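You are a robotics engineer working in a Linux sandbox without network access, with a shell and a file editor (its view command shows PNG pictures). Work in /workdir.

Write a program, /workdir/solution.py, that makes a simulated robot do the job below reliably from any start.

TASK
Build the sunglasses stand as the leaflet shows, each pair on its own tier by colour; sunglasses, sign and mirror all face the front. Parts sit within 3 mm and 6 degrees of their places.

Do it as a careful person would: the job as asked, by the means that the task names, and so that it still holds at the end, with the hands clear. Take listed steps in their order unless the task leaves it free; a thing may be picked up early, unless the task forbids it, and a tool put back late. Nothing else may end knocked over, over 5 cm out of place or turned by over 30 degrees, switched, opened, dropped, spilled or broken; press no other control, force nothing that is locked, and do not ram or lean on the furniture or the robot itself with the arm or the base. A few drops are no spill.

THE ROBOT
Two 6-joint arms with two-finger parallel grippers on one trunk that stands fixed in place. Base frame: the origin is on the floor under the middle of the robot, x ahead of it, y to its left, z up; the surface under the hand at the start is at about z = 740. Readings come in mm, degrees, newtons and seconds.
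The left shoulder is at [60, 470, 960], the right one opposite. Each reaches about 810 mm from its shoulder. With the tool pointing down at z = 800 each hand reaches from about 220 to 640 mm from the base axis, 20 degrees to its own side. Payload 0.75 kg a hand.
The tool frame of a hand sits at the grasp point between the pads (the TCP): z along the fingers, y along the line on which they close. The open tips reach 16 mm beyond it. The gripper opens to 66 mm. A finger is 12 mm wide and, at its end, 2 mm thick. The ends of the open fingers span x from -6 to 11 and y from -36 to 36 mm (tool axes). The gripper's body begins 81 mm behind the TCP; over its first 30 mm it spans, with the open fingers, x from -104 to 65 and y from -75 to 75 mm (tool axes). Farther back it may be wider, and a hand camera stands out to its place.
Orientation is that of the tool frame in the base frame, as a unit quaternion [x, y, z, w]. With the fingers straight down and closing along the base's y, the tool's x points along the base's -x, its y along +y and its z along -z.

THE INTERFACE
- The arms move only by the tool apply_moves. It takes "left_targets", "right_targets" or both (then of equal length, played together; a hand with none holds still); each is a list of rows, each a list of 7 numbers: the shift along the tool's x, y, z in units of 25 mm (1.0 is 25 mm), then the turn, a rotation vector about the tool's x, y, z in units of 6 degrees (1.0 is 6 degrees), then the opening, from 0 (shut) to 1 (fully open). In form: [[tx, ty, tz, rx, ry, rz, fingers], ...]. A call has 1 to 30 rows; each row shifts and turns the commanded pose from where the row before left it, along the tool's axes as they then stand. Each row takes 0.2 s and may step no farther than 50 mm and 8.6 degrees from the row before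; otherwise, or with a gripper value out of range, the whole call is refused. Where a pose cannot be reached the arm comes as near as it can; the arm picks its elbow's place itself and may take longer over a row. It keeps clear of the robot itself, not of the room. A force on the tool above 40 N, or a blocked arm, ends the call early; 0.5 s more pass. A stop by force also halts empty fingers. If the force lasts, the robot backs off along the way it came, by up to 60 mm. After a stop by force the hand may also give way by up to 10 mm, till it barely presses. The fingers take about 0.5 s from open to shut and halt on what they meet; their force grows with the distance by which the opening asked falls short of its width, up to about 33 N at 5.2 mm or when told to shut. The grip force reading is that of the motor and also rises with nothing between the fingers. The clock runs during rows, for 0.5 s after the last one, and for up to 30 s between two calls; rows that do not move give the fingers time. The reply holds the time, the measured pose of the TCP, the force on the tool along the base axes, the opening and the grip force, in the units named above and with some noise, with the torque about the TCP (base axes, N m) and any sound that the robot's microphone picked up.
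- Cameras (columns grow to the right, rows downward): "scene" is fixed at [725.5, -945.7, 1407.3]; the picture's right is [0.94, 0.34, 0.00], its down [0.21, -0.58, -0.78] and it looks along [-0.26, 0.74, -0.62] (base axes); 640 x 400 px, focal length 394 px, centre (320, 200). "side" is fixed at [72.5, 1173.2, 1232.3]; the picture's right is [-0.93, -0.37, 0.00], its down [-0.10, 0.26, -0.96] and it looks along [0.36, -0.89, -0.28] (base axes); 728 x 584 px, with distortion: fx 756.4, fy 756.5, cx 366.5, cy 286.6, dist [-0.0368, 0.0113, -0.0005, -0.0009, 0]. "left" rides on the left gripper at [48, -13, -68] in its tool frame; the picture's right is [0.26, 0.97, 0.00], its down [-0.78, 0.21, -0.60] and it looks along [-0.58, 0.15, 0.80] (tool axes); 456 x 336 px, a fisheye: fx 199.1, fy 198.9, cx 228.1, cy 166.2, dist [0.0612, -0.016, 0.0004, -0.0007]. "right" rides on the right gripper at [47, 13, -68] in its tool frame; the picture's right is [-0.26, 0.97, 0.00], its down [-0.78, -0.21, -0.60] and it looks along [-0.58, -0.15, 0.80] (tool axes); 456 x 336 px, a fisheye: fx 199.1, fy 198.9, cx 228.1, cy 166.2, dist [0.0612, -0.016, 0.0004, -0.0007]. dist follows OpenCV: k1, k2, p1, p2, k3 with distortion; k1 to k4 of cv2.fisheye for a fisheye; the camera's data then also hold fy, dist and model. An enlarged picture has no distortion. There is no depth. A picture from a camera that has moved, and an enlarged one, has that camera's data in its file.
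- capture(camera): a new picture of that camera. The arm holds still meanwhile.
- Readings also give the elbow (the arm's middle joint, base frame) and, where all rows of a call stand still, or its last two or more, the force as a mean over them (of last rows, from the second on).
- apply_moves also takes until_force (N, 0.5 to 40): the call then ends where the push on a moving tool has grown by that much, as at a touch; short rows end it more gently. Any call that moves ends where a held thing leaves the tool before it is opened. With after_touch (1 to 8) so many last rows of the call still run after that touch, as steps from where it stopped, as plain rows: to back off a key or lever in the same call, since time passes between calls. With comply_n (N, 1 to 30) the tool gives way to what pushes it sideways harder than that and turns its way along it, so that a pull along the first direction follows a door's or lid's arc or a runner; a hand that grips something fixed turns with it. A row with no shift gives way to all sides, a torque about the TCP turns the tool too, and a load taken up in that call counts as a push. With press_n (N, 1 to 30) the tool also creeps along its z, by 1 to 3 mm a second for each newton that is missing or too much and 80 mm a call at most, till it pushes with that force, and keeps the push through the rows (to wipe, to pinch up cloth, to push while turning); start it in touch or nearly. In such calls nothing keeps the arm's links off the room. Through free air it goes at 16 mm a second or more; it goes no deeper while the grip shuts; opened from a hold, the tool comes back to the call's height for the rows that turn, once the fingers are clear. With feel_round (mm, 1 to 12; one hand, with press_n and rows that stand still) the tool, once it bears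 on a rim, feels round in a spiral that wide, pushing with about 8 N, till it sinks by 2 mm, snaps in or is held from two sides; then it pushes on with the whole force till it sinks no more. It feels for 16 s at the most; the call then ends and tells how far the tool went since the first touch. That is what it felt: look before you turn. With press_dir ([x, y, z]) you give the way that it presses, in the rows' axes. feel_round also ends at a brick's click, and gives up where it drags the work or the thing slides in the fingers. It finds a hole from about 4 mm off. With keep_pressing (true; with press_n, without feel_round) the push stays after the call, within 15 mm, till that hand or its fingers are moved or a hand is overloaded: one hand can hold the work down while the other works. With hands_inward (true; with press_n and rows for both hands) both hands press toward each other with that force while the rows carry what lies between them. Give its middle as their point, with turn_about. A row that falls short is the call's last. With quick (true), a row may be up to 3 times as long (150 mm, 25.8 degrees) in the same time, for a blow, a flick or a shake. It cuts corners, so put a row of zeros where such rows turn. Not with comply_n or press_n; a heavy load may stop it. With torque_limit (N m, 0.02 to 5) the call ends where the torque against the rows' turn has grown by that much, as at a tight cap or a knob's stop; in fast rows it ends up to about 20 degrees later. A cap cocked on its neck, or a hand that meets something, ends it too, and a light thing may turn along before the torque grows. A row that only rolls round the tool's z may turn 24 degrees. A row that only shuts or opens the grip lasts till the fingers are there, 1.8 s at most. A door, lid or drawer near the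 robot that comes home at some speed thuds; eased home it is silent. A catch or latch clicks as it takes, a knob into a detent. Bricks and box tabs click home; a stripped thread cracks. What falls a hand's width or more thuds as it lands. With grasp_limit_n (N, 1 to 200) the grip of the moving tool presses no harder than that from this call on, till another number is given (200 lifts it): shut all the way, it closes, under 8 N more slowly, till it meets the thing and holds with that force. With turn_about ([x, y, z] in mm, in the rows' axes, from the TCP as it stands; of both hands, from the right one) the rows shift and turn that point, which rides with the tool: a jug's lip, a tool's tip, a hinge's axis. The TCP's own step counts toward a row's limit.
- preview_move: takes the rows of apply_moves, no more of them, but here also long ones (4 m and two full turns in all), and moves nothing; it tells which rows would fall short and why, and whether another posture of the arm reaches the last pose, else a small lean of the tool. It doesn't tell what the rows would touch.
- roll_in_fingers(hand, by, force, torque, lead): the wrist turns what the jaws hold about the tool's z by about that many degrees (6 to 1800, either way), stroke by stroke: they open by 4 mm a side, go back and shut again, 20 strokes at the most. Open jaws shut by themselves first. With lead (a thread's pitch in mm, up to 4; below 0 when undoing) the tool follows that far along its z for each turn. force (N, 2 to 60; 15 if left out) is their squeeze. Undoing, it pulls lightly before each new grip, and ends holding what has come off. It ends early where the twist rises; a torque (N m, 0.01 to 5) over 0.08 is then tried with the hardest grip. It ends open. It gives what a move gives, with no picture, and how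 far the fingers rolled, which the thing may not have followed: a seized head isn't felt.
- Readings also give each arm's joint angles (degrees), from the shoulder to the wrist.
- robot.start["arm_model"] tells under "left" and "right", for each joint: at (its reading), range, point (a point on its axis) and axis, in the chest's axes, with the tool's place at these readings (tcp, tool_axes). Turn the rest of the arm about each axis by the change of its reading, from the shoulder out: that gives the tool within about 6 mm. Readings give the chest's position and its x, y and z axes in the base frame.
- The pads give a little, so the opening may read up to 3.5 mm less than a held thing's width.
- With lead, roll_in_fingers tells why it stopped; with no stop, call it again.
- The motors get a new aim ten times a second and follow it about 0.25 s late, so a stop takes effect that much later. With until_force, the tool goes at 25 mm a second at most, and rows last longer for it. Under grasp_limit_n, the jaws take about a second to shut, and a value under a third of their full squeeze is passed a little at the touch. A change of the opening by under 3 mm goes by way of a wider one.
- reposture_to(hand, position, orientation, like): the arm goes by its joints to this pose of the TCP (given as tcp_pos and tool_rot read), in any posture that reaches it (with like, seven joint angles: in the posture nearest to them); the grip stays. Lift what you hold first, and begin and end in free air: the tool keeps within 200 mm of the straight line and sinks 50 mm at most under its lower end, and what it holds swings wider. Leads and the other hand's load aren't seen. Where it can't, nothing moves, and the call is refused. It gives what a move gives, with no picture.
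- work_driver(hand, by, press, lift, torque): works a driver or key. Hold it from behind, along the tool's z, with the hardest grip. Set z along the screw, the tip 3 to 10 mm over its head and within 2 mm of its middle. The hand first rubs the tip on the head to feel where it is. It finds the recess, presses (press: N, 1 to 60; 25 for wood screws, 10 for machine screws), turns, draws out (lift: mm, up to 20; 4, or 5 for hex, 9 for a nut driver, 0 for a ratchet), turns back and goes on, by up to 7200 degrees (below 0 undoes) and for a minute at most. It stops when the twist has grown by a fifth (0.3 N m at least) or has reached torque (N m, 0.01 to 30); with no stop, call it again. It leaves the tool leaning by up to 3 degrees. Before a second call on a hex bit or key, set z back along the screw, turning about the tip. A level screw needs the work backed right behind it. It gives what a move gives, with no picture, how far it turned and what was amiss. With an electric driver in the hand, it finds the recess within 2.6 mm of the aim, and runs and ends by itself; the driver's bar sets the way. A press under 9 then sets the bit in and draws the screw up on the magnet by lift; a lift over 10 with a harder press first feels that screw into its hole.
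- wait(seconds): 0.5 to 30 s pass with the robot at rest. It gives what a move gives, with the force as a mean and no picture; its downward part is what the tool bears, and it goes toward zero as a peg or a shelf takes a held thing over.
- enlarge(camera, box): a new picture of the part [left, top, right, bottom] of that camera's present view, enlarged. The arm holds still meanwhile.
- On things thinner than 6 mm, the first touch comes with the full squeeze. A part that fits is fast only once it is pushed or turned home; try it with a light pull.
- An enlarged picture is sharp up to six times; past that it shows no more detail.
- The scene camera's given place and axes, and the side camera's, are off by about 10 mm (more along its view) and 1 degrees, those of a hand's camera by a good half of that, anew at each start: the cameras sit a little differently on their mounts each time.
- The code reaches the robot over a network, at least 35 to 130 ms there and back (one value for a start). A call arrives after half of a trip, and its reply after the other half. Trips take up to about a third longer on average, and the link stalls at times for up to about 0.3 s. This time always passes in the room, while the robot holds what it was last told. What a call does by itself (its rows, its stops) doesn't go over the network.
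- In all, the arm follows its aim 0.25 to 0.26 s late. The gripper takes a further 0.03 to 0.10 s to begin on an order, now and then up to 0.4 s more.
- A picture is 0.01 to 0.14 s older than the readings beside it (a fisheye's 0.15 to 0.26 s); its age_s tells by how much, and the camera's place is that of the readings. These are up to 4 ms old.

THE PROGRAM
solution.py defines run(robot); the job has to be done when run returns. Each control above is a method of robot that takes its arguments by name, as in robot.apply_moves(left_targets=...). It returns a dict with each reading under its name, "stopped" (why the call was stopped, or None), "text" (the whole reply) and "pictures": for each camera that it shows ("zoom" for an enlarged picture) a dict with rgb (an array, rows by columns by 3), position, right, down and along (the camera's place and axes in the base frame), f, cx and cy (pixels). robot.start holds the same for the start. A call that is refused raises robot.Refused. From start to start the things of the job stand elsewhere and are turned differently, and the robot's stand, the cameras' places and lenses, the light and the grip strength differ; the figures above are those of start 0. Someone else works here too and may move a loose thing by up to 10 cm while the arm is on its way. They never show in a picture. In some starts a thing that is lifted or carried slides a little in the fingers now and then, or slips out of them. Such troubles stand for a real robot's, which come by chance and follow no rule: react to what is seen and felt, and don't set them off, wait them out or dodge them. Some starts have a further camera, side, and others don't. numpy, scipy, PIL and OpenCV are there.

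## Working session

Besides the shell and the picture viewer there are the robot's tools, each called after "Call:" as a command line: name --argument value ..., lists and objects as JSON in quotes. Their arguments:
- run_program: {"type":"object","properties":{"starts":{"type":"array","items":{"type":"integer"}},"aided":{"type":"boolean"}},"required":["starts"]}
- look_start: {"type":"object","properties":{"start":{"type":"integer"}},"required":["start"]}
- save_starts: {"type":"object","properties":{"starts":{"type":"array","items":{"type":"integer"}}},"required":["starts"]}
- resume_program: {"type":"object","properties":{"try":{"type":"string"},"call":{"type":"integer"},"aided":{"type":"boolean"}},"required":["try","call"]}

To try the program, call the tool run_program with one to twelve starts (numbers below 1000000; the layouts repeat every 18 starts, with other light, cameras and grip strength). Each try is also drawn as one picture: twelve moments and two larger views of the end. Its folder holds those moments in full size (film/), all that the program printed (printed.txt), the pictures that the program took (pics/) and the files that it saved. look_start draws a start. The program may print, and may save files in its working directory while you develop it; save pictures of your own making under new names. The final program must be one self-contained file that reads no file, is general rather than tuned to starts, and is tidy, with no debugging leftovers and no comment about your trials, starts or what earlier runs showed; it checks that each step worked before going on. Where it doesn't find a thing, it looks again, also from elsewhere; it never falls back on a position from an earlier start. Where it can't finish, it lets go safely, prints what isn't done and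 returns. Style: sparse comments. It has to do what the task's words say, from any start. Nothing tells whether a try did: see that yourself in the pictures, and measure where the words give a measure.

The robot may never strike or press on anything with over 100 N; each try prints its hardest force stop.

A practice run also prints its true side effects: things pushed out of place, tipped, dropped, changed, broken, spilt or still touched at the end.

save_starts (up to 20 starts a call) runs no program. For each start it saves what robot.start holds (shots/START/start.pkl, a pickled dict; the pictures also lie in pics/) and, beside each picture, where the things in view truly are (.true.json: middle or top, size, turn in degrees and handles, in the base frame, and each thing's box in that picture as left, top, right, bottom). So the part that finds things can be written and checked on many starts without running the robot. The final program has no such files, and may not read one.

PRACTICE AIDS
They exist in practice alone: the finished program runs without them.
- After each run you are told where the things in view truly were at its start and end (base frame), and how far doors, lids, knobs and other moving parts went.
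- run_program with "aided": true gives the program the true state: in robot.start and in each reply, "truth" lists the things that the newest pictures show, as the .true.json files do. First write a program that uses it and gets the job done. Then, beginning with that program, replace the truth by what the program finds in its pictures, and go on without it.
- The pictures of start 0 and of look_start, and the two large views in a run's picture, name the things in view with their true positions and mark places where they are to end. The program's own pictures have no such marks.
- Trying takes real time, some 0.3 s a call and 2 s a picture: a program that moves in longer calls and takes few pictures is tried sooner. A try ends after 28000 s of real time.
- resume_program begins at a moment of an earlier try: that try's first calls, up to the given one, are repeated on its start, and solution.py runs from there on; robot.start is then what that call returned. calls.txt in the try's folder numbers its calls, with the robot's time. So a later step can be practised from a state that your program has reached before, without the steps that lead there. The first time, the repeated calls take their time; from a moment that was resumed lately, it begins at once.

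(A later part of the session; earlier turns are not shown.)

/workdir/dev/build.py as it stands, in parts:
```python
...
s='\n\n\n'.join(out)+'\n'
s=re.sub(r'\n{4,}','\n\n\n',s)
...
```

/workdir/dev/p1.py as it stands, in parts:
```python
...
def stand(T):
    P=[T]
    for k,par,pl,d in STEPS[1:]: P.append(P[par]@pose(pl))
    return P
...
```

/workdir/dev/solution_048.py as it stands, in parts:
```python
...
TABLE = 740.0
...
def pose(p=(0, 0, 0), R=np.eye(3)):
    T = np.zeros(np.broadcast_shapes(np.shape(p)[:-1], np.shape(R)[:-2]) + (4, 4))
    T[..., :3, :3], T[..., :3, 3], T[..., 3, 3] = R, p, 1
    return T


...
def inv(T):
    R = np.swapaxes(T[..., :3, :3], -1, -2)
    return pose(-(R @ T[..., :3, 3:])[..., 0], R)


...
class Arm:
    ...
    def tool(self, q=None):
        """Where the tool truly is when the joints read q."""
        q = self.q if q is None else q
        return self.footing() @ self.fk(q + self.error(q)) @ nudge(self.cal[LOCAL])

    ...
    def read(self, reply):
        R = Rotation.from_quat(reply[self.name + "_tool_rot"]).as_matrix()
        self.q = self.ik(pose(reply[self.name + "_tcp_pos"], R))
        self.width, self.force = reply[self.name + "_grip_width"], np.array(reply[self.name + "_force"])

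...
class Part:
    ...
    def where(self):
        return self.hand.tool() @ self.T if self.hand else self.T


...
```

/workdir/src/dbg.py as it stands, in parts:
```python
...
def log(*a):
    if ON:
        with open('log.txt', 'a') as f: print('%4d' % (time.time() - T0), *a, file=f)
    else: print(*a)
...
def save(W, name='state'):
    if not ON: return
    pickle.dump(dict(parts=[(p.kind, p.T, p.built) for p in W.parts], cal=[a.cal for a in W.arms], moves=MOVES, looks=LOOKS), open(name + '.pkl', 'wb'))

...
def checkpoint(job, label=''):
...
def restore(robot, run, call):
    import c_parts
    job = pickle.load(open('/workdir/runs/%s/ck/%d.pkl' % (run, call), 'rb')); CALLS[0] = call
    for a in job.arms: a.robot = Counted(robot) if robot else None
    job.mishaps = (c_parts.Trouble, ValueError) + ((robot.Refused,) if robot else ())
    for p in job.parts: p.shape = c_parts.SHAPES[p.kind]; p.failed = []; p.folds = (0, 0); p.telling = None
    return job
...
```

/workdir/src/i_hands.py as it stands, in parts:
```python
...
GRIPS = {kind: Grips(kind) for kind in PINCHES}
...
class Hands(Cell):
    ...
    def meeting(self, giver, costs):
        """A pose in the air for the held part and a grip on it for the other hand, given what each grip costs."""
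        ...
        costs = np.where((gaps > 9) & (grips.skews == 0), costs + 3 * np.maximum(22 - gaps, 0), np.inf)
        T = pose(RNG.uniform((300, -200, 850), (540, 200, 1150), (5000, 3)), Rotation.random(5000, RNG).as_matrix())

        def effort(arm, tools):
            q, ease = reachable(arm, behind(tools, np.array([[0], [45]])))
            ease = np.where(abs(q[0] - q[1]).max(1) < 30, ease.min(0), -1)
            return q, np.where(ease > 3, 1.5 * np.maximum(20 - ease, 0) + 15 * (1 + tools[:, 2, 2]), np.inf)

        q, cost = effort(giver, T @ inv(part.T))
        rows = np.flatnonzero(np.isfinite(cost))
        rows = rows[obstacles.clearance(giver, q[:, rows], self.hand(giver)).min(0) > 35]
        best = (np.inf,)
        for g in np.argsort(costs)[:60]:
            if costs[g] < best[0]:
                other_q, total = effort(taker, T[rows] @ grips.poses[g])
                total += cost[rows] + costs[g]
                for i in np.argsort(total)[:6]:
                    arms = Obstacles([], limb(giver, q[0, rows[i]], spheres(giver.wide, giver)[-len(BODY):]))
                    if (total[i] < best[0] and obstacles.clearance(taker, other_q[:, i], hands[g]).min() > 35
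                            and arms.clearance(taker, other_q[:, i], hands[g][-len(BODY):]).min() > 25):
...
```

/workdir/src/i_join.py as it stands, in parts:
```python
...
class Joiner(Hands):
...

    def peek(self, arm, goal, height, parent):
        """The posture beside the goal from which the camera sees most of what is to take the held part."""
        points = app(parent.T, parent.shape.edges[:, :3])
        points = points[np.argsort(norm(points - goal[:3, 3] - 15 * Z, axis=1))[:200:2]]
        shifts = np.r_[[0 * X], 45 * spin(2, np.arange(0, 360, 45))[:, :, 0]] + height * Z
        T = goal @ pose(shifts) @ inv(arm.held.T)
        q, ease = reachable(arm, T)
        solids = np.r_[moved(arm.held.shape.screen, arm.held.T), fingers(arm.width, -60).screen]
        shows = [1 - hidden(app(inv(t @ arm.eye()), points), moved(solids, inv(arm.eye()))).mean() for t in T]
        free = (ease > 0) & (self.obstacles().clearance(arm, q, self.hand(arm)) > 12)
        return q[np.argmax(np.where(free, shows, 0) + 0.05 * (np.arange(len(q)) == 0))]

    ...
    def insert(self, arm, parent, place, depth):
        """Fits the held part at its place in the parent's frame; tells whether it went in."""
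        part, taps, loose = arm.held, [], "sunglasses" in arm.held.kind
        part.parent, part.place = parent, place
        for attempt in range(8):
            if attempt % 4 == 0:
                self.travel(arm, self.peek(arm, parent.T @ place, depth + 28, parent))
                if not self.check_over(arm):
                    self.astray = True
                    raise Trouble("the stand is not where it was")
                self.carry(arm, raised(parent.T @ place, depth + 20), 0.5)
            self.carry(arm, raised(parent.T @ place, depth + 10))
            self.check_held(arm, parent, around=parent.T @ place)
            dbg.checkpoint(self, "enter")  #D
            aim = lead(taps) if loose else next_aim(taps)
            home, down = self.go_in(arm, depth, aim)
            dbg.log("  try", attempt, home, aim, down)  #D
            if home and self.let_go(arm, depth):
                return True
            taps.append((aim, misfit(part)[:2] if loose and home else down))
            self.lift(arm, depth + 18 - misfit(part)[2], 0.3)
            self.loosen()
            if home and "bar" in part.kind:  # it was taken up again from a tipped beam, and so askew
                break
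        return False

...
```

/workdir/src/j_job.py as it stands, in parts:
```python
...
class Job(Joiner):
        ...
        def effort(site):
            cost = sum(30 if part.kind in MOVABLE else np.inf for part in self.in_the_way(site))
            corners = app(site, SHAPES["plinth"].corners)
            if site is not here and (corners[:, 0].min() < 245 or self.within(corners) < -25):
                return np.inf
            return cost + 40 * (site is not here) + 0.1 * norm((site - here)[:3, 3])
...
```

```bash
cd /workdir && ls runs/046_start274 | head; cat dev/stub.py dev/use.sh; sed -n 1,200p src/dbg.py
```

```text
calls.txt
ck
film
film.png
log.txt
o
pics
printed.txt
solution.py
state.pkl
import os, sys
os.environ['OMP_NUM_THREADS']=os.environ['OPENBLAS_NUM_THREADS']='1'
sys.path[:0]=['/workdir/src','/workdir/dev']
from j_job import run
#!/bin/bash
# use.sh module [run call]
sed -i "s/^from .* import run/from $1 import run/" /workdir/solution.py; [ -n "$2" ] && echo "$2 $3" > /workdir/dev/res.txt; true
import pickle, time, os, numpy as np, cv2
ON = os.path.basename(os.path.dirname(os.getcwd())) == 'runs'
N = [0]; SHOT = [0]; MOVES = []; LOOKS = []; T0 = time.time()
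def log(*a):
    if ON:
        with open('log.txt', 'a') as f: print('%4d' % (time.time() - T0), *a, file=f)
    else: print(*a)
np.set_printoptions(precision=1, suppress=True, linewidth=170)
def overlay(W, arm, pic, parts, name):
    import d_vision as D
    im = pic.rgb.copy()
    for p, col in parts:
        tr = D.Trace(pic, p.shape, W.predict(arm, p)[0], W.screens(arm, p), 3, 400)
        for u, v in tr.uv: cv2.circle(im, (int(round(u * 8)), int(round(v * 8))), 4, col, -1, cv2.LINE_AA, 3)
    os.makedirs('o', exist_ok=True); cv2.imwrite('o/%s.jpg' % name, im[..., ::-1], [cv2.IMWRITE_JPEG_QUALITY, 90])
def short(k): return k.replace(' sunglasses', '').replace('temple bar', 'tbar').replace('grooved bar', 'gbar')
def looked(W, arm, pic, fits):
    JOB[0] = W
    if not ON: return
    N[0] += 1
    log('L%d' % N[0], arm.name[0], ' '.join('%s%s[%.2f %.2f %.2f n%d s%.1f]' % ('' if f.good else '!', short(p.kind), f.score, f.weakest, f.fill, f.n, f.strain) for p, f in fits.items()))
    overlay(W, arm, pic, [(p, (0, 255, 0) if f.good else (255, 0, 0)) for p, f in fits.items()], '%03d' % N[0])
    LOOKS.append(dict(n=N[0], shot=SHOT[0] - 1, arm=arm.name, f=pic.f, c=pic.c, white=pic.white, C=arm.camera(), eye=arm.eye(), width=arm.width, q=arm.q, parts=[(p.kind, p.where(), bool(p.hand), p.built, (fits[p].score, fits[p].n) if p in fits else (0, 0)) for p in W.parts]))
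def found(W, arm, pic, parts):
    if not ON: return
    log('  found', ' '.join('%s%s %.2f' % (short(p.kind), p.T[:2, 3].round(), p.score) for p in parts))
    log('  tried', ' '.join('%s%s[%.2f %.2f %.2f]' % (short(k), T[:2, 3].round(), f.score, f.weakest, f.fill) for f, k, T in W.tried if f.score > .25))
    if parts: overlay(W, arm, pic, [(p, (0, 255, 255) if p in parts else (0, 255, 0)) for p in W.parts if p.hand in (None, arm)], '%03d' % N[0])
def moved(arm, start, sent, path):
    MOVES.append(dict(arm=arm.name, start=start, sent=sent, path=np.array(path), cmd=arm.command, q=arm.q, force=arm.force, tau=arm.weight(arm.q), look=N[0]))
def save(W, name='state'):
    if not ON: return
    pickle.dump(dict(parts=[(p.kind, p.T, p.built) for p in W.parts], cal=[a.cal for a in W.arms], moves=MOVES, looks=LOOKS), open(name + '.pkl', 'wb'))

CALLS = [0]; LIMIT = [4500]; JOB = [None]
class Counted:
    def __init__(s, r): s.r = r; s.start = r.start; s.Refused = r.Refused
    def __getattr__(s, n):
        f = getattr(s.r, n)
        def g(**k):
            if time.time() - T0 > LIMIT[0]: save(JOB[0]); raise SystemExit('time limit')
            CALLS[0] += 1; out = f(**k)
            if out.get('stopped') or k.get('press_n'): log('  REPLY', out['stopped'], '|', ' '.join(l for l in out['text'].split('\n') if not l.startswith(('left_', 'right_', 'chest', 'time')))[:330])
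            return out
        return g
def checkpoint(job, label=''):
    if not ON: return
    robot = job.arms[0].robot; shapes = [p.shape for p in job.parts]
    mis = job.mishaps; job.mishaps = None
    for a in job.arms: a.robot = None
    tell = [p.telling for p in job.parts]
    for p in job.parts: p.shape = p.telling = None
    os.makedirs('ck', exist_ok=True); pickle.dump(job, open('ck/%d.pkl' % CALLS[0], 'wb'))
    job.mishaps = mis
    for a in job.arms: a.robot = robot
    for p, s, t in zip(job.parts, shapes, tell): p.shape, p.telling = s, t
    log('CHECKPOINT', CALLS[0], label)
def restore(robot, run, call):
    import c_parts
    job = pickle.load(open('/workdir/runs/%s/ck/%d.pkl' % (run, call), 'rb')); CALLS[0] = call
    for a in job.arms: a.robot = Counted(robot) if robot else None
    job.mishaps = (c_parts.Trouble, ValueError) + ((robot.Refused,) if robot else ())
    for p in job.parts: p.shape = c_parts.SHAPES[p.kind]; p.failed = []; p.folds = (0, 0); p.telling = None
    return job
def trace():
    import traceback; return traceback.format_exc()
```

```bash
cd /workdir && grep -A3 "REPLY" runs/03[3-9]*/log.txt runs/04*/log.txt | grep -E "REPLY|forget" | sed 's/runs\///; s/\/log.txt[-:]//' | cut -c1-150 | grep -v "REPLY None" | head -90; echo; grep -h "INHAND" runs/03[3-9]*/log.txt runs/04*/log.txt | cut -c1-110 | head -50
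```

```text
033_start185 305   REPLY stopped in row 6 (right hand): the held thing left the tool; the commanded pose is now the measured one | right joints allow 
033_start185 305   forget beam [ 365.2 -315.   784.8]
034_start198 262   REPLY stopped in row 1 (right hand): the held thing left the tool; the commanded pose is now the measured one | right joints allow 
034_start198 262   forget beam [ 301.9 -452.6  785. ]
034_start201 730   REPLY stopped in row 5 (right hand): the held thing left the tool; the commanded pose is now the measured one | right joints allow 
034_start201 730   forget grooved bar [630.6 -52.3 779.6]
035_start208 646   REPLY stopped in row 1 (right hand): the held thing left the tool; the commanded pose is now the measured one | right joints allow 
035_start208 646   forget temple bar [ 730.7 -435.2  784.4]
037_start2143469   REPLY stopped in row 3 (left hand): the force on the tool passed its limit at 40 N (the readings are from after the stop); the comm
037_start2143602   REPLY stopped in row 3 (left hand): the force on the tool passed its limit at 40 N (the readings are from after the stop); the comm
037_start2143608   REPLY stopped in row 3 (left hand): the force on the tool passed its limit at 41 N (the readings are from after the stop); the comm
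037_start2143613   REPLY stopped in row 3 (left hand): the force on the tool passed its limit at 41 N (the readings are from after the stop); the comm
037_start2143619   REPLY stopped in row 3 (left hand): the force on the tool passed its limit at 42 N (the readings are from after the stop); the comm
037_start217 856   REPLY stopped in row 1 (right hand): the held thing left the tool; the commanded pose is now the measured one | right joints allow 
037_start217 856   forget cap [ 493.4 -186.6  785.6]
037_start225 284   REPLY stopped in row 8 (left hand): the held thing left the tool; the commanded pose is now the measured one | left joints allow a 
037_start225 285   forget beam [371.8 -43.1 892.6]
038_start228 696   REPLY stopped in row 1 (right hand): the held thing left the tool; the commanded pose is now the measured one | right joints allow 
038_start228 696   forget grooved bar [604.1  57.3 784.8]
041_start236 297   REPLY stopped in row 11 (right hand): the held thing left the tool; the commanded pose is now the measured one | right joints allow
041_start236 297   forget beam [ 450.9 -170.   803.8]
041_start236 632   REPLY stopped in row 6 (left hand): the held thing left the tool; the commanded pose is now the measured one | left joints allow a 
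041_start236 632   forget teal sunglasses [376.5 256.4 787.8]
041_start243 528   REPLY stopped in row 6 (left hand): the held thing left the tool; the commanded pose is now the measured one | left joints allow a 
041_start243 528   forget grooved bar [536.1 -61.6 786.3]
041_start245 816   REPLY stopped in row 6 (right hand): the held thing left the tool; the commanded pose is now the measured one | right joints allow 
041_start245 817   forget cap [ 449.1 -352.1  784.3]
041_start247 442   REPLY stopped in row 1 (right hand): the held thing left the tool; the commanded pose is now the measured one | right joints allow 
041_start247 442   forget temple bar [ 469.5 -376.9  785.4]
041_start247 593   REPLY stopped in row 1 (right hand): the held thing left the tool; the commanded pose is now the measured one | right joints allow 
041_start247 593   forget beam [ 361.8 -165.4  783.6]
043_start252 697   REPLY stopped in row 2 (right hand): the held thing left the tool; the commanded pose is now the measured one | right joints allow 
043_start252 697   forget grooved bar [ 724.7 -493.8  754. ]
043_start253 123   REPLY stopped in row 6 (right hand): the held thing left the tool; the commanded pose is now the measured one | right joints allow 
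043_start253 123   forget beam [ 359.8 -159.5  784.8]
043_start253 928   REPLY stopped in row 8 (right hand): the held thing left the tool; the commanded pose is now the measured one | right joints allow 
043_start253 929   forget cap [ 435.9 -220.8 1012.6]
044_start260 395   REPLY stopped in row 1 (right hand): the held thing left the tool; the commanded pose is now the measured one | right joints allow 
044_start260 395   forget temple bar [ 552.4 -475.1  785.7]
044_start262 752   REPLY stopped in row 5 (left hand): the force on the tool passed its limit at 40 N (the readings are from after the stop) (hand on 
044_start267 657   REPLY stopped in row 1 (left hand): the held thing left the tool; the commanded pose is now the measured one | left joints allow a 
044_start267 657   forget post [584.9 314.3 784. ]
046_start271 242   REPLY stopped in row 8 (right hand): the held thing left the tool; the commanded pose is now the measured one | right joints allow 
046_start271 242   forget beam [ 367.2 -398.3  897.4]
046_start271 349   REPLY stopped in row 1 (left hand): the held thing left the tool; the commanded pose is now the measured one | left joints allow a 
046_start271 349   forget yellow sunglasses [392.9 408.1 784.5]
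046_start271 468   REPLY stopped in row 6 (right hand): the held thing left the tool; the commanded pose is now the measured one | right joints allow 
046_start271 468   forget beam [ 323.3 -566.1  785.2]
046_start273 377   REPLY stopped in row 1 (right hand): the held thing left the tool; the commanded pose is now the measured one | right joints allow 
046_start273 377   forget grooved bar [ 369.8 -181.2  785. ]
046_start278 250   REPLY stopped in row 1 (right hand): the held thing left the tool; the commanded pose is now the measured one | right joints allow 
046_start278 250   forget beam [ 366.6 -374.1  785. ]
046_start279 685   REPLY stopped in row 10 (right hand): the held thing left the tool; the commanded pose is now the measured one | right joints allow
046_start279 685   forget temple bar [449.4  -5.4 779.1]

2439 INHAND sign [0. 0.] [] 3.9
2443 INHAND sign [0. 0.] [] 3.9
 249 INHAND pink sunglasses [1.6 1.3] [np.float64(3.6), np.float64(2.8), np.float64(2.8), np.float64(2.7), np.
1036 INHAND mirror [0. 0.] [] 5.0
1041 INHAND mirror [0. 0.] [] 5.0
 912 INHAND pink sunglasses [0. 0.] [] 5.3
 925 INHAND pink sunglasses [0. 0.] [] 5.3
 858 INHAND teal sunglasses [0. 0.] [] 5.3
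 900 INHAND teal sunglasses [0. 0.] [] 4.8
 941 INHAND teal sunglasses [0. 0.] [] 5.3
 566 INHAND post [42.8  1.1] [np.float64(2.8)] 11.0
 190 INHAND post [39.8  2.1] [np.float64(4.5), np.float64(4.4), np.float64(4.0)] 10.8
 253 INHAND sign [0. 0.] [] 4.0
 258 INHAND sign [0.4 0.4] [np.float64(2.5), np.float64(2.2), np.float64(1.2)] 4.0
 211 INHAND sign [0. 0.] [] 3.7
 216 INHAND sign [0.9 0.4] [np.float64(3.9), np.float64(3.8), np.float64(3.8), np.float64(3.5), np.float64(3.2
```

```bash
cd /workdir && cat > solution.py <<'EOF'
from PIL import Image
def run(robot):
    print(robot.start["text"])
    for cam in ("scene", "left"):
        Image.fromarray(robot.capture(camera=cam)["pictures"][cam]["rgb"]).save("now_%s.png" % cam)
EOF
```

```text
(no output)
```

Call:
resume_program --try "049_start302" --call 564

```text
start 302: the program ran to its end; ended at 915 s after 2 calls; force stops 0; side effects: cs mirror on the floor; picture: runs/050_start302/film.png
truly, at the start (base frame, mm): stand plinth middle [432.0, -35.0, 777.0], turned -100.0 degrees; tier beam middle [346.0, -163.0, 752.0], turned -89.0 degrees; grooved bar middle [608.0, -142.0, 747.0], turned 155.0 degrees; temple bar middle [490.0, -351.0, 748.0], turned -96.0 degrees; show sunglasses middle [323.0, 400.0, 762.0], turned -104.0 degrees; stand post middle [289.0, 28.0, 786.0], turned 11.0 degrees; tier beam middle [388.0, -223.0, 752.0], turned -88.0 degrees; grooved bar middle [660.0, -223.0, 747.0], turned 178.0 degrees; temple bar middle [544.0, -389.0, 748.0], turned -93.0 degrees; show sunglasses middle [291.0, 219.0, 761.0], turned -115.0 degrees; stand post middle [397.0, 157.0, 786.0], turned -44.0 degrees; tier beam middle [321.0, -335.0, 752.0], turned -25.0 degrees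; grooved bar middle [722.0, -434.0, 747.0], turned -105.0 degrees; temple bar middle [613.0, -386.0, 748.0], turned -99.0 degrees; show sunglasses middle [499.0, 191.0, 763.0], turned -114.0 degrees; stand post middle [602.0, -53.0, 786.0], turned -6.0 degrees
truly, at the end (base frame, mm): stand plinth middle [432.0, -35.0, 777.0], turned -100.0 degrees; tier beam middle [458.0, -40.0, 788.0], turned -101.0 degrees; grooved bar middle [394.0, -27.0, 795.0], turned -101.0 degrees; temple bar middle [523.0, -50.0, 952.0], turned -99.0 degrees; show sunglasses middle [395.0, -27.0, 820.0], turned -101.0 degrees; stand post middle [458.0, -39.0, 924.0], turned -100.0 degrees; tier beam middle [459.0, -40.0, 944.0], turned 80.0 degrees; grooved bar middle [395.0, -28.0, 873.0], turned -99.0 degrees; temple bar middle [521.0, -52.0, 796.0], turned -101.0 degrees; show sunglasses middle [395.0, -29.0, 897.0], turned -100.0 degrees; stand post middle [458.0, -39.0, 1002.0], turned 80.0 degrees; tier beam middle [458.0, -40.0, 866.0], turned 80.0 degrees; grooved bar middle [395.0, -29.0, 951.0], turned -98.0 degrees; temple bar middle [522.0, -51.0, 874.0], turned -100.0 degrees; show sunglasses middle [394.0, -30.0, 977.0], turned -96.0 degrees; stand post middle [458.0, -40.0, 846.0], turned -100.0 degrees
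time_s: 914.2
left_tcp_pos: [346.1, -52.4, 1192.0]
left_tool_rot: [0.602, 0.407, -0.347, 0.593]
left_force: [-1.2, 0.6, -1.0]
left_ft_torque: [-0.04, 0.04, -0.08]
left_grip_width: 0.0
left_grasp_force: 24.3
left_joint angles: [49.8, 13.0, 0.0, 83.8, 93.7, 36.5, -122.6]
left_elbow: [141.5, 374.9, 1242.5]
right_tcp_pos: [307.3, -536.7, 1039.4]
right_tool_rot: [0.131, 0.991, 0.001, -0.003]
right_force: [0.5, -0.8, -0.2]
right_ft_torque: [0.04, 0.09, -0.01]
right_grip_width: 51.5
right_grasp_force: 0.0
right_joint angles: [-15.2, -19.1, 0.0, 113.7, 0.1, 85.8, -0.2]
right_elbow: [19.0, -458.4, 1263.9]
left joints allow a turn about the tool's z of: [50.0, -300.0]
chest position: [0.1, -0.1, 959.9]
chest axes: [[1.0, 0.0, 0.0], [0.0, 1.0, 0.0], [0.0, 0.0, 1.0]]
heard: thud, thud
stopped in row 22 (left hand): the held thing left the tool; the commanded pose is now the measured one
```

```bash
cd /workdir && cp dev/solution_048.py solution.py; ls -d runs/05*
```

```text
runs/050_start302
```

```bash
cd /workdir; cmp solution.py dev/solution_048.py && echo restored; cat dev/build.py | head -40; sed -n '/^def mirror\|"mirror"/p' src/c_parts.py; grep -n "PINCH =" src/*.py; grep -h "PASS" runs/04[1-6]*/log.txt | awk '{$1=""; print}' | cut -c1-110 | sort | head -70
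```

```text
restored
"""Concatenates src into one file; with 'dev' keeps the logging lines."""
import sys,re
ORDER='a_geo b_shape c_parts d_vision e_arm f_world g_plan h_cell i_hands i_join j_job'.split()
out=[]
for m in ORDER:
    lines=[l.rstrip() for l in open('/workdir/src/%s.py'%m).read().split('\n') if not l.rstrip().endswith('#D')]
    out.append('\n'.join(lines).strip('\n'))
s='\n\n\n'.join(out)+'\n'
s=re.sub(r'\n{4,}','\n\n\n',s)
assert 'dbg' not in s
for i,l in enumerate(s.split('\n')):
    if len(l)>120: print('long',i+1,len(l),l.strip()[:50])
compile(s,'solution.py','exec')
open(sys.argv[1] if len(sys.argv)>1 else '/workdir/solution.py','w').write(s); print(s.count('\n'),'lines')
def mirror():
          "post": post(), "cap": cap(), "sign": sign(), "mirror": mirror(), "holder": holder(), "leaflet": leaflet(),
TABS = {"sign": np.array([40, 2.5]), "mirror": np.array([18, 3])}
SLOTS = {"sign": pose((0, -25, HOLDER_TOP)), "mirror": pose((0, 25, HOLDER_TOP))}
    return steps + [("cap", core, top, 38), ("mirror", core + 1, (0, 0, 53.5), 10)]
src/e_arm.py:12:OPEN, PINCH = 66.0, np.array([3.3, 0, 12])
 PASS cap right 31 gap 26.0 [ 363.8 -28. 1149.8] at [ 0. 0. 40.]
 PASS grooved bar left 116 gap 36.0 [ 414.2 24.3 1024.8] at [-50. 0. 9.]
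 PASS grooved bar left 63 gap 9.0 [ 297.9 -5.8 1028.9] at [0. 0. 9.]
 PASS mirror left 14 gap 23.0 [ 311. 166.1 1058.5] at [ 0. 0. 50.]
 PASS mirror left 15 gap 24.0 [ 363. 92.9 1067.8] at [ 0. 0. 50.]
 PASS mirror left 15 gap 24.0 [319.2 86.2 982.4] at [ 0. 0. 50.]
 PASS mirror left 15 gap 24.0 [368.8 128.6 949.1] at [ 0. 0. 50.]
 PASS mirror left 15 gap 25.0 [ 285.5 123.3 1154. ] at [ 0. 0. 50.]
 PASS mirror left 150 gap 37.0 [ 348.8 -150.6 1004.4] at [ 0. 2.5 -6. ]
 PASS mirror left 161 gap 24.0 [ 309.5 -79.6 1057.8] at [38. 0. 22.]
 PASS mirror left 161 gap 37.0 [ 291.2 14. 1133.4] at [ 0. 2.5 -6. ]
 PASS mirror left 162 gap 27.0 [ 358.8 -116.6 1141. ] at [38. 0. 22.]
 PASS mirror left 17 gap 24.0 [ 375.5 -36.8 1086.3] at [ 0. 0. 50.]
 PASS mirror left 17 gap 26.0 [ 351.8 -62.1 1047.5] at [ 0. 0. 50.]
 PASS mirror left 23 gap 25.0 [ 318.3 137.5 1156.8] at [ 0. 0. 50.]
 PASS mirror left 26 gap 25.0 [ 409.1 -39.7 1112.4] at [ 0. 0. 50.]
 PASS mirror left 29 gap 24.0 [ 427.9 -28.7 1168. ] at [ 0. 0. 50.]
 PASS mirror right 10 gap 42.0 [ 330.2 -199.4 959.1] at [ 0. 0. 50.]
 PASS mirror right 59 gap 21.0 [ 327.9 132.4 1126.7] at [ 0. 0. 50.]
 PASS mirror right 60 gap 23.0 [ 342.2 -63.4 1142. ] at [ 0. 0. 50.]
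 PASS pink sunglasses left 14 gap 27.0 [ 333.1 -13.9 1123.5] at [ 3.5 0. 31. ]
 PASS pink sunglasses left 16 gap 29.0 [ 394. -89.8 1089.1] at [-3.5 0. 31. ]
 PASS pink sunglasses left 17 gap 26.0 [ 355.2 -14.3 1106.3] at [ 3.5 0. 31. ]
 PASS sign left 23 gap 20.0 [367. -9.7 904.8] at [ 0. 0. 19.]
 PASS sign left 24 gap 20.0 [309. 78.1 961. ] at [ 0. 0. 19.]
 PASS sign left 26 gap 19.0 [ 331.3 31.7 1033.8] at [ 0. 0. 19.]
 PASS sign left 263 gap 20.0 [395.7 65.2 905.8] at [ 0. 0. 19.]
 PASS sign left 268 gap 20.0 [333.8 -22.7 995. ] at [ 0. 0. 19.]
 PASS sign left 27 gap 18.0 [464.6 -88.9 942.4] at [ 0. 0. 19.]
 PASS sign left 27 gap 20.0 [ 316.2 11.8 1051.6] at [ 0. 0. 19.]
 PASS sign left 273 gap 19.0 [433.8 123.2 944.2] at [ 0. 0. 19.]
 PASS sign left 29 gap 18.0 [ 418.2 56.1 1013.4] at [ 0. 0. 19.]
 PASS sign left 41 gap 17.0 [ 384. 117.2 1114.7] at [ 0. 0. 19.]
 PASS sign left 42 gap 17.0 [ 382.3 -128.8 1073.4] at [ 0. 0. 19.]
 PASS sign left 44 gap 9.0 [287.5 -31.5 993.6] at [ 0. 0. 19.]
 PASS sign right 155 gap 20.0 [ 360.2 -109. 1096.2] at [-31. 0. 17.]
 PASS sign right 162 gap 23.0 [ 341.2 -10. 1098.6] at [-26. -2.5 9. ]
 PASS sign right 170 gap 17.0 [ 384.4 -115.6 996.4] at [-26. -2.5 9. ]
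 PASS temple bar right 32 gap 25.0 [509.2 -39.4 910.8] at [0. 0. 7.5]
 PASS temple bar right 33 gap 25.0 [ 326.3 115.6 1033.5] at [0. 0. 7.5]
 PASS temple bar right 33 gap 26.0 [ 403.5 4.1 1051.5] at [0. 0. 7.5]
 PASS temple bar right 34 gap 33.0 [ 304.7 -134.7 1144.8] at [0. 0. 7.5]
 PASS temple bar right 36 gap 31.0 [ 357.1 30.3 1039.7] at [0. 0. 7.5]
 PASS temple bar right 36 gap 32.0 [ 327.7 102.7 1012.3] at [0. 0. 7.5]
 PASS temple bar right 41 gap 20.0 [ 408.5 -82.5 1034. ] at [0. 0. 7.5]
 PASS temple bar right 45 gap 20.0 [ 319.1 -28.6 1013. ] at [0. 0. 7.5]
 PASS temple bar right 45 gap 20.0 [ 413.2 -16.4 1056.5] at [0. 0. 7.5]
 PASS temple bar right 46 gap 19.0 [480.5 -17. 893.6] at [0. 0. 7.5]
 PASS temple bar right 50 gap 18.0 [ 371.6 40.3 1087.6] at [0. 0. 7.5]
 PASS temple bar right 51 gap 18.0 [ 430.6 -163.8 925.3] at [0. 0. 7.5]
 PASS temple bar right 51 gap 19.0 [ 353.3 -23.9 1059.9] at [0. 0. 7.5]
 PASS temple bar right 51 gap 19.0 [ 356.9 -49.7 1010.1] at [0. 0. 7.5]
 PASS temple bar right 51 gap 19.0 [ 444.7 -133.9 909.1] at [0. 0. 7.5]
 PASS temple bar right 52 gap 18.0 [ 312.2 -179.9 929.1] at [0. 0. 7.5]
 PASS temple bar right 52 gap 18.0 [ 369.8 -75.3 1005.7] at [0. 0. 7.5]
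 PASS temple bar right 54 gap 17.0 [ 391. -58.5 1025.2] at [0. 0. 7.5]
 PASS temple bar right 55 gap 16.0 [335. 70. 989.5] at [0. 0. 7.5]
 PASS temple bar right 66 gap 18.0 [ 410.9 52.3 1087.8] at [0. 0. 7.5]
 PASS yellow sunglasses left 13 gap 30.0 [ 363.3 10.6 1034.7] at [-3.5 0. 29.5]
 PASS yellow sunglasses left 13 gap 31.0 [415.3 112.5 969.7] at [-3.5 0. 29.5]
```

```bash
cd /workdir && cp -r src bak_ctx17 && python - <<'EOF'
import re
p='src/i_hands.py'; s=open(p).read()
old="""        q, cost = effort(giver, T @ inv(part.T))
        rows = np.flatnonzero(np.isfinite(cost))
"""
new="""        q, cost = effort(giver, T @ inv(part.T))
        cost += 0.07 * (T[:, 2, 3] - TABLE) + 0.1 * np.maximum(380 - T[:, 0, 3], 0)  # low, and well over the table
        rows = np.flatnonzero(np.isfinite(cost))
"""
assert s.count(old)==1; open(p,'w').write(s.replace(old,new))
p='src/i_join.py'; s=open(p).read()
old="""    def peek(self, arm, goal, height, parent):
"""
new='''    def centred(self, parent, place):
        """A tier may stand askew within its play, so a place in its groove is moved a little toward the middle."""
        aside = (inv(self.stand[0].T) @ parent.T @ place)[0, 3]
        dbg.log("  aside %.1f" % aside)  #D
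        return place @ pose(-np.clip(0.5 * aside, -1, 1) * X)

    def peek(self, arm, goal, height, parent):
'''
assert s.count(old)==1; s=s.replace(old,new)
old="""            dbg.checkpoint(self, "enter")  #D
"""
new="""            part.place = self.centred(parent, place) if loose else place
            dbg.checkpoint(self, "enter")  #D
"""
assert s.count(old)==1; s=s.replace(old,new); open(p,'w').write(s)
EOF
cat > dev/y1.py <<'EOF'
import sys, re, glob, time
sys.path[:0]=['/workdir/src','/workdir/dev']
from j_job import *
import dbg
dbg.log=lambda *a: None
n=0
for run in sorted(glob.glob('runs/046_*')):
    out=[]
    for call in re.findall(r'CHECKPOINT (\d+) enter', open(run+'/log.txt').read()):
        job=dbg.restore(None, run[5:], int(call))
        arm=next(a for a in job.arms if a.held); part=arm.held
        if 'sunglasses' in part.kind:
            B=inv(job.stand[0].T)@part.parent.T
            out.append('%s %.1f>%.1f' % (part.kind[0], (B@part.place)[0,3], (B@job.centred(part.parent,part.place))[0,3]))
        elif part.kind in ('mirror','sign') and n<6:
            n+=1; t=time.time()
            q,g=job.meeting(arm, np.where(GRIPS[part.kind].upright|True, GRIPS[part.kind].costs, np.inf))
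            out.append('meet %s %s %.1fs' % (part.kind, arm.tool(q)[:3,3].round(), time.time()-t))
    print(run, out)
EOF
OMP_NUM_THREADS=1 timeout 100 python dev/y1.py; python dev/build.py && diff dev/solution_048.py solution.py
```

```text
runs/046_start271 ['meet sign [386. -36. 885.] 0.8s', 'y -0.7>-0.3', 't -0.1>-0.0', 'p -0.8>-0.4', 'meet mirror [ 470.   64. 1097.] 1.0s']
runs/046_start272 ['meet sign [442. -33. 891.] 0.8s', 'y -0.3>-0.2', 't -0.2>-0.1', 'p 0.4>0.2', 'meet mirror [ 439.   -5. 1173.] 0.9s']
runs/046_start273 ['meet sign [429.  27. 896.] 0.8s', 'meet sign [379. -54. 888.] 0.8s', 'y 0.2>0.1', 't 1.1>0.5', 'p -0.3>-0.2']
runs/046_start274 ['y -0.2>-0.1']
runs/046_start275 ['y -1.0>-0.5', 't -0.0>-0.0', 'p 0.1>0.1']
runs/046_start276 ['y 0.3>0.2', 't 0.4>0.2', 'p 0.8>0.4']
runs/046_start277 ['y -0.3>-0.1', 't -0.5>-0.2', 'p 0.9>0.4']
runs/046_start278 ['y -0.7>-0.3', 't 0.1>0.0', 'p 0.0>0.0']
runs/046_start279 ['y -0.0>-0.0', 't -0.3>-0.1', 'p 0.8>0.4']
runs/046_start280 ['y -0.0>-0.0', 't 0.5>0.3', 'p 0.5>0.3']
runs/046_start281 ['y 0.9>0.5', 't 0.4>0.2', 'p 1.1>0.6']
runs/046_start282 ['y 0.7>0.3', 't -0.3>-0.2', 'p 0.3>0.1']
2587 lines
1849a1850
>         cost += 0.07 * (T[:, 2, 3] - TABLE) + 0.1 * np.maximum(380 - T[:, 0, 3], 0)  # low, and well over the table
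1950a1952,1956
>     def centred(self, parent, place):
>         """A tier may stand askew within its play, so a place in its groove is moved a little toward the middle."""
>         aside = (inv(self.stand[0].T) @ parent.T @ place)[0, 3]
>         return place @ pose(-np.clip(0.5 * aside, -1, 1) * X)
> 
2089a2096
>             part.place = self.centred(parent, place) if loose else place
```

```bash
cd /workdir && sed -i 's/np.clip(0.5 \* aside, -1, 1)/np.clip(0.7 * aside, -1, 1)/' src/i_join.py && python dev/build.py && cp solution.py dev/solution_051.py && python -c "import solution" && grep -n "0.7 \* aside" solution.py
```

```text
2587 lines
1955:        return place @ pose(-np.clip(0.7 * aside, -1, 1) * X)
```

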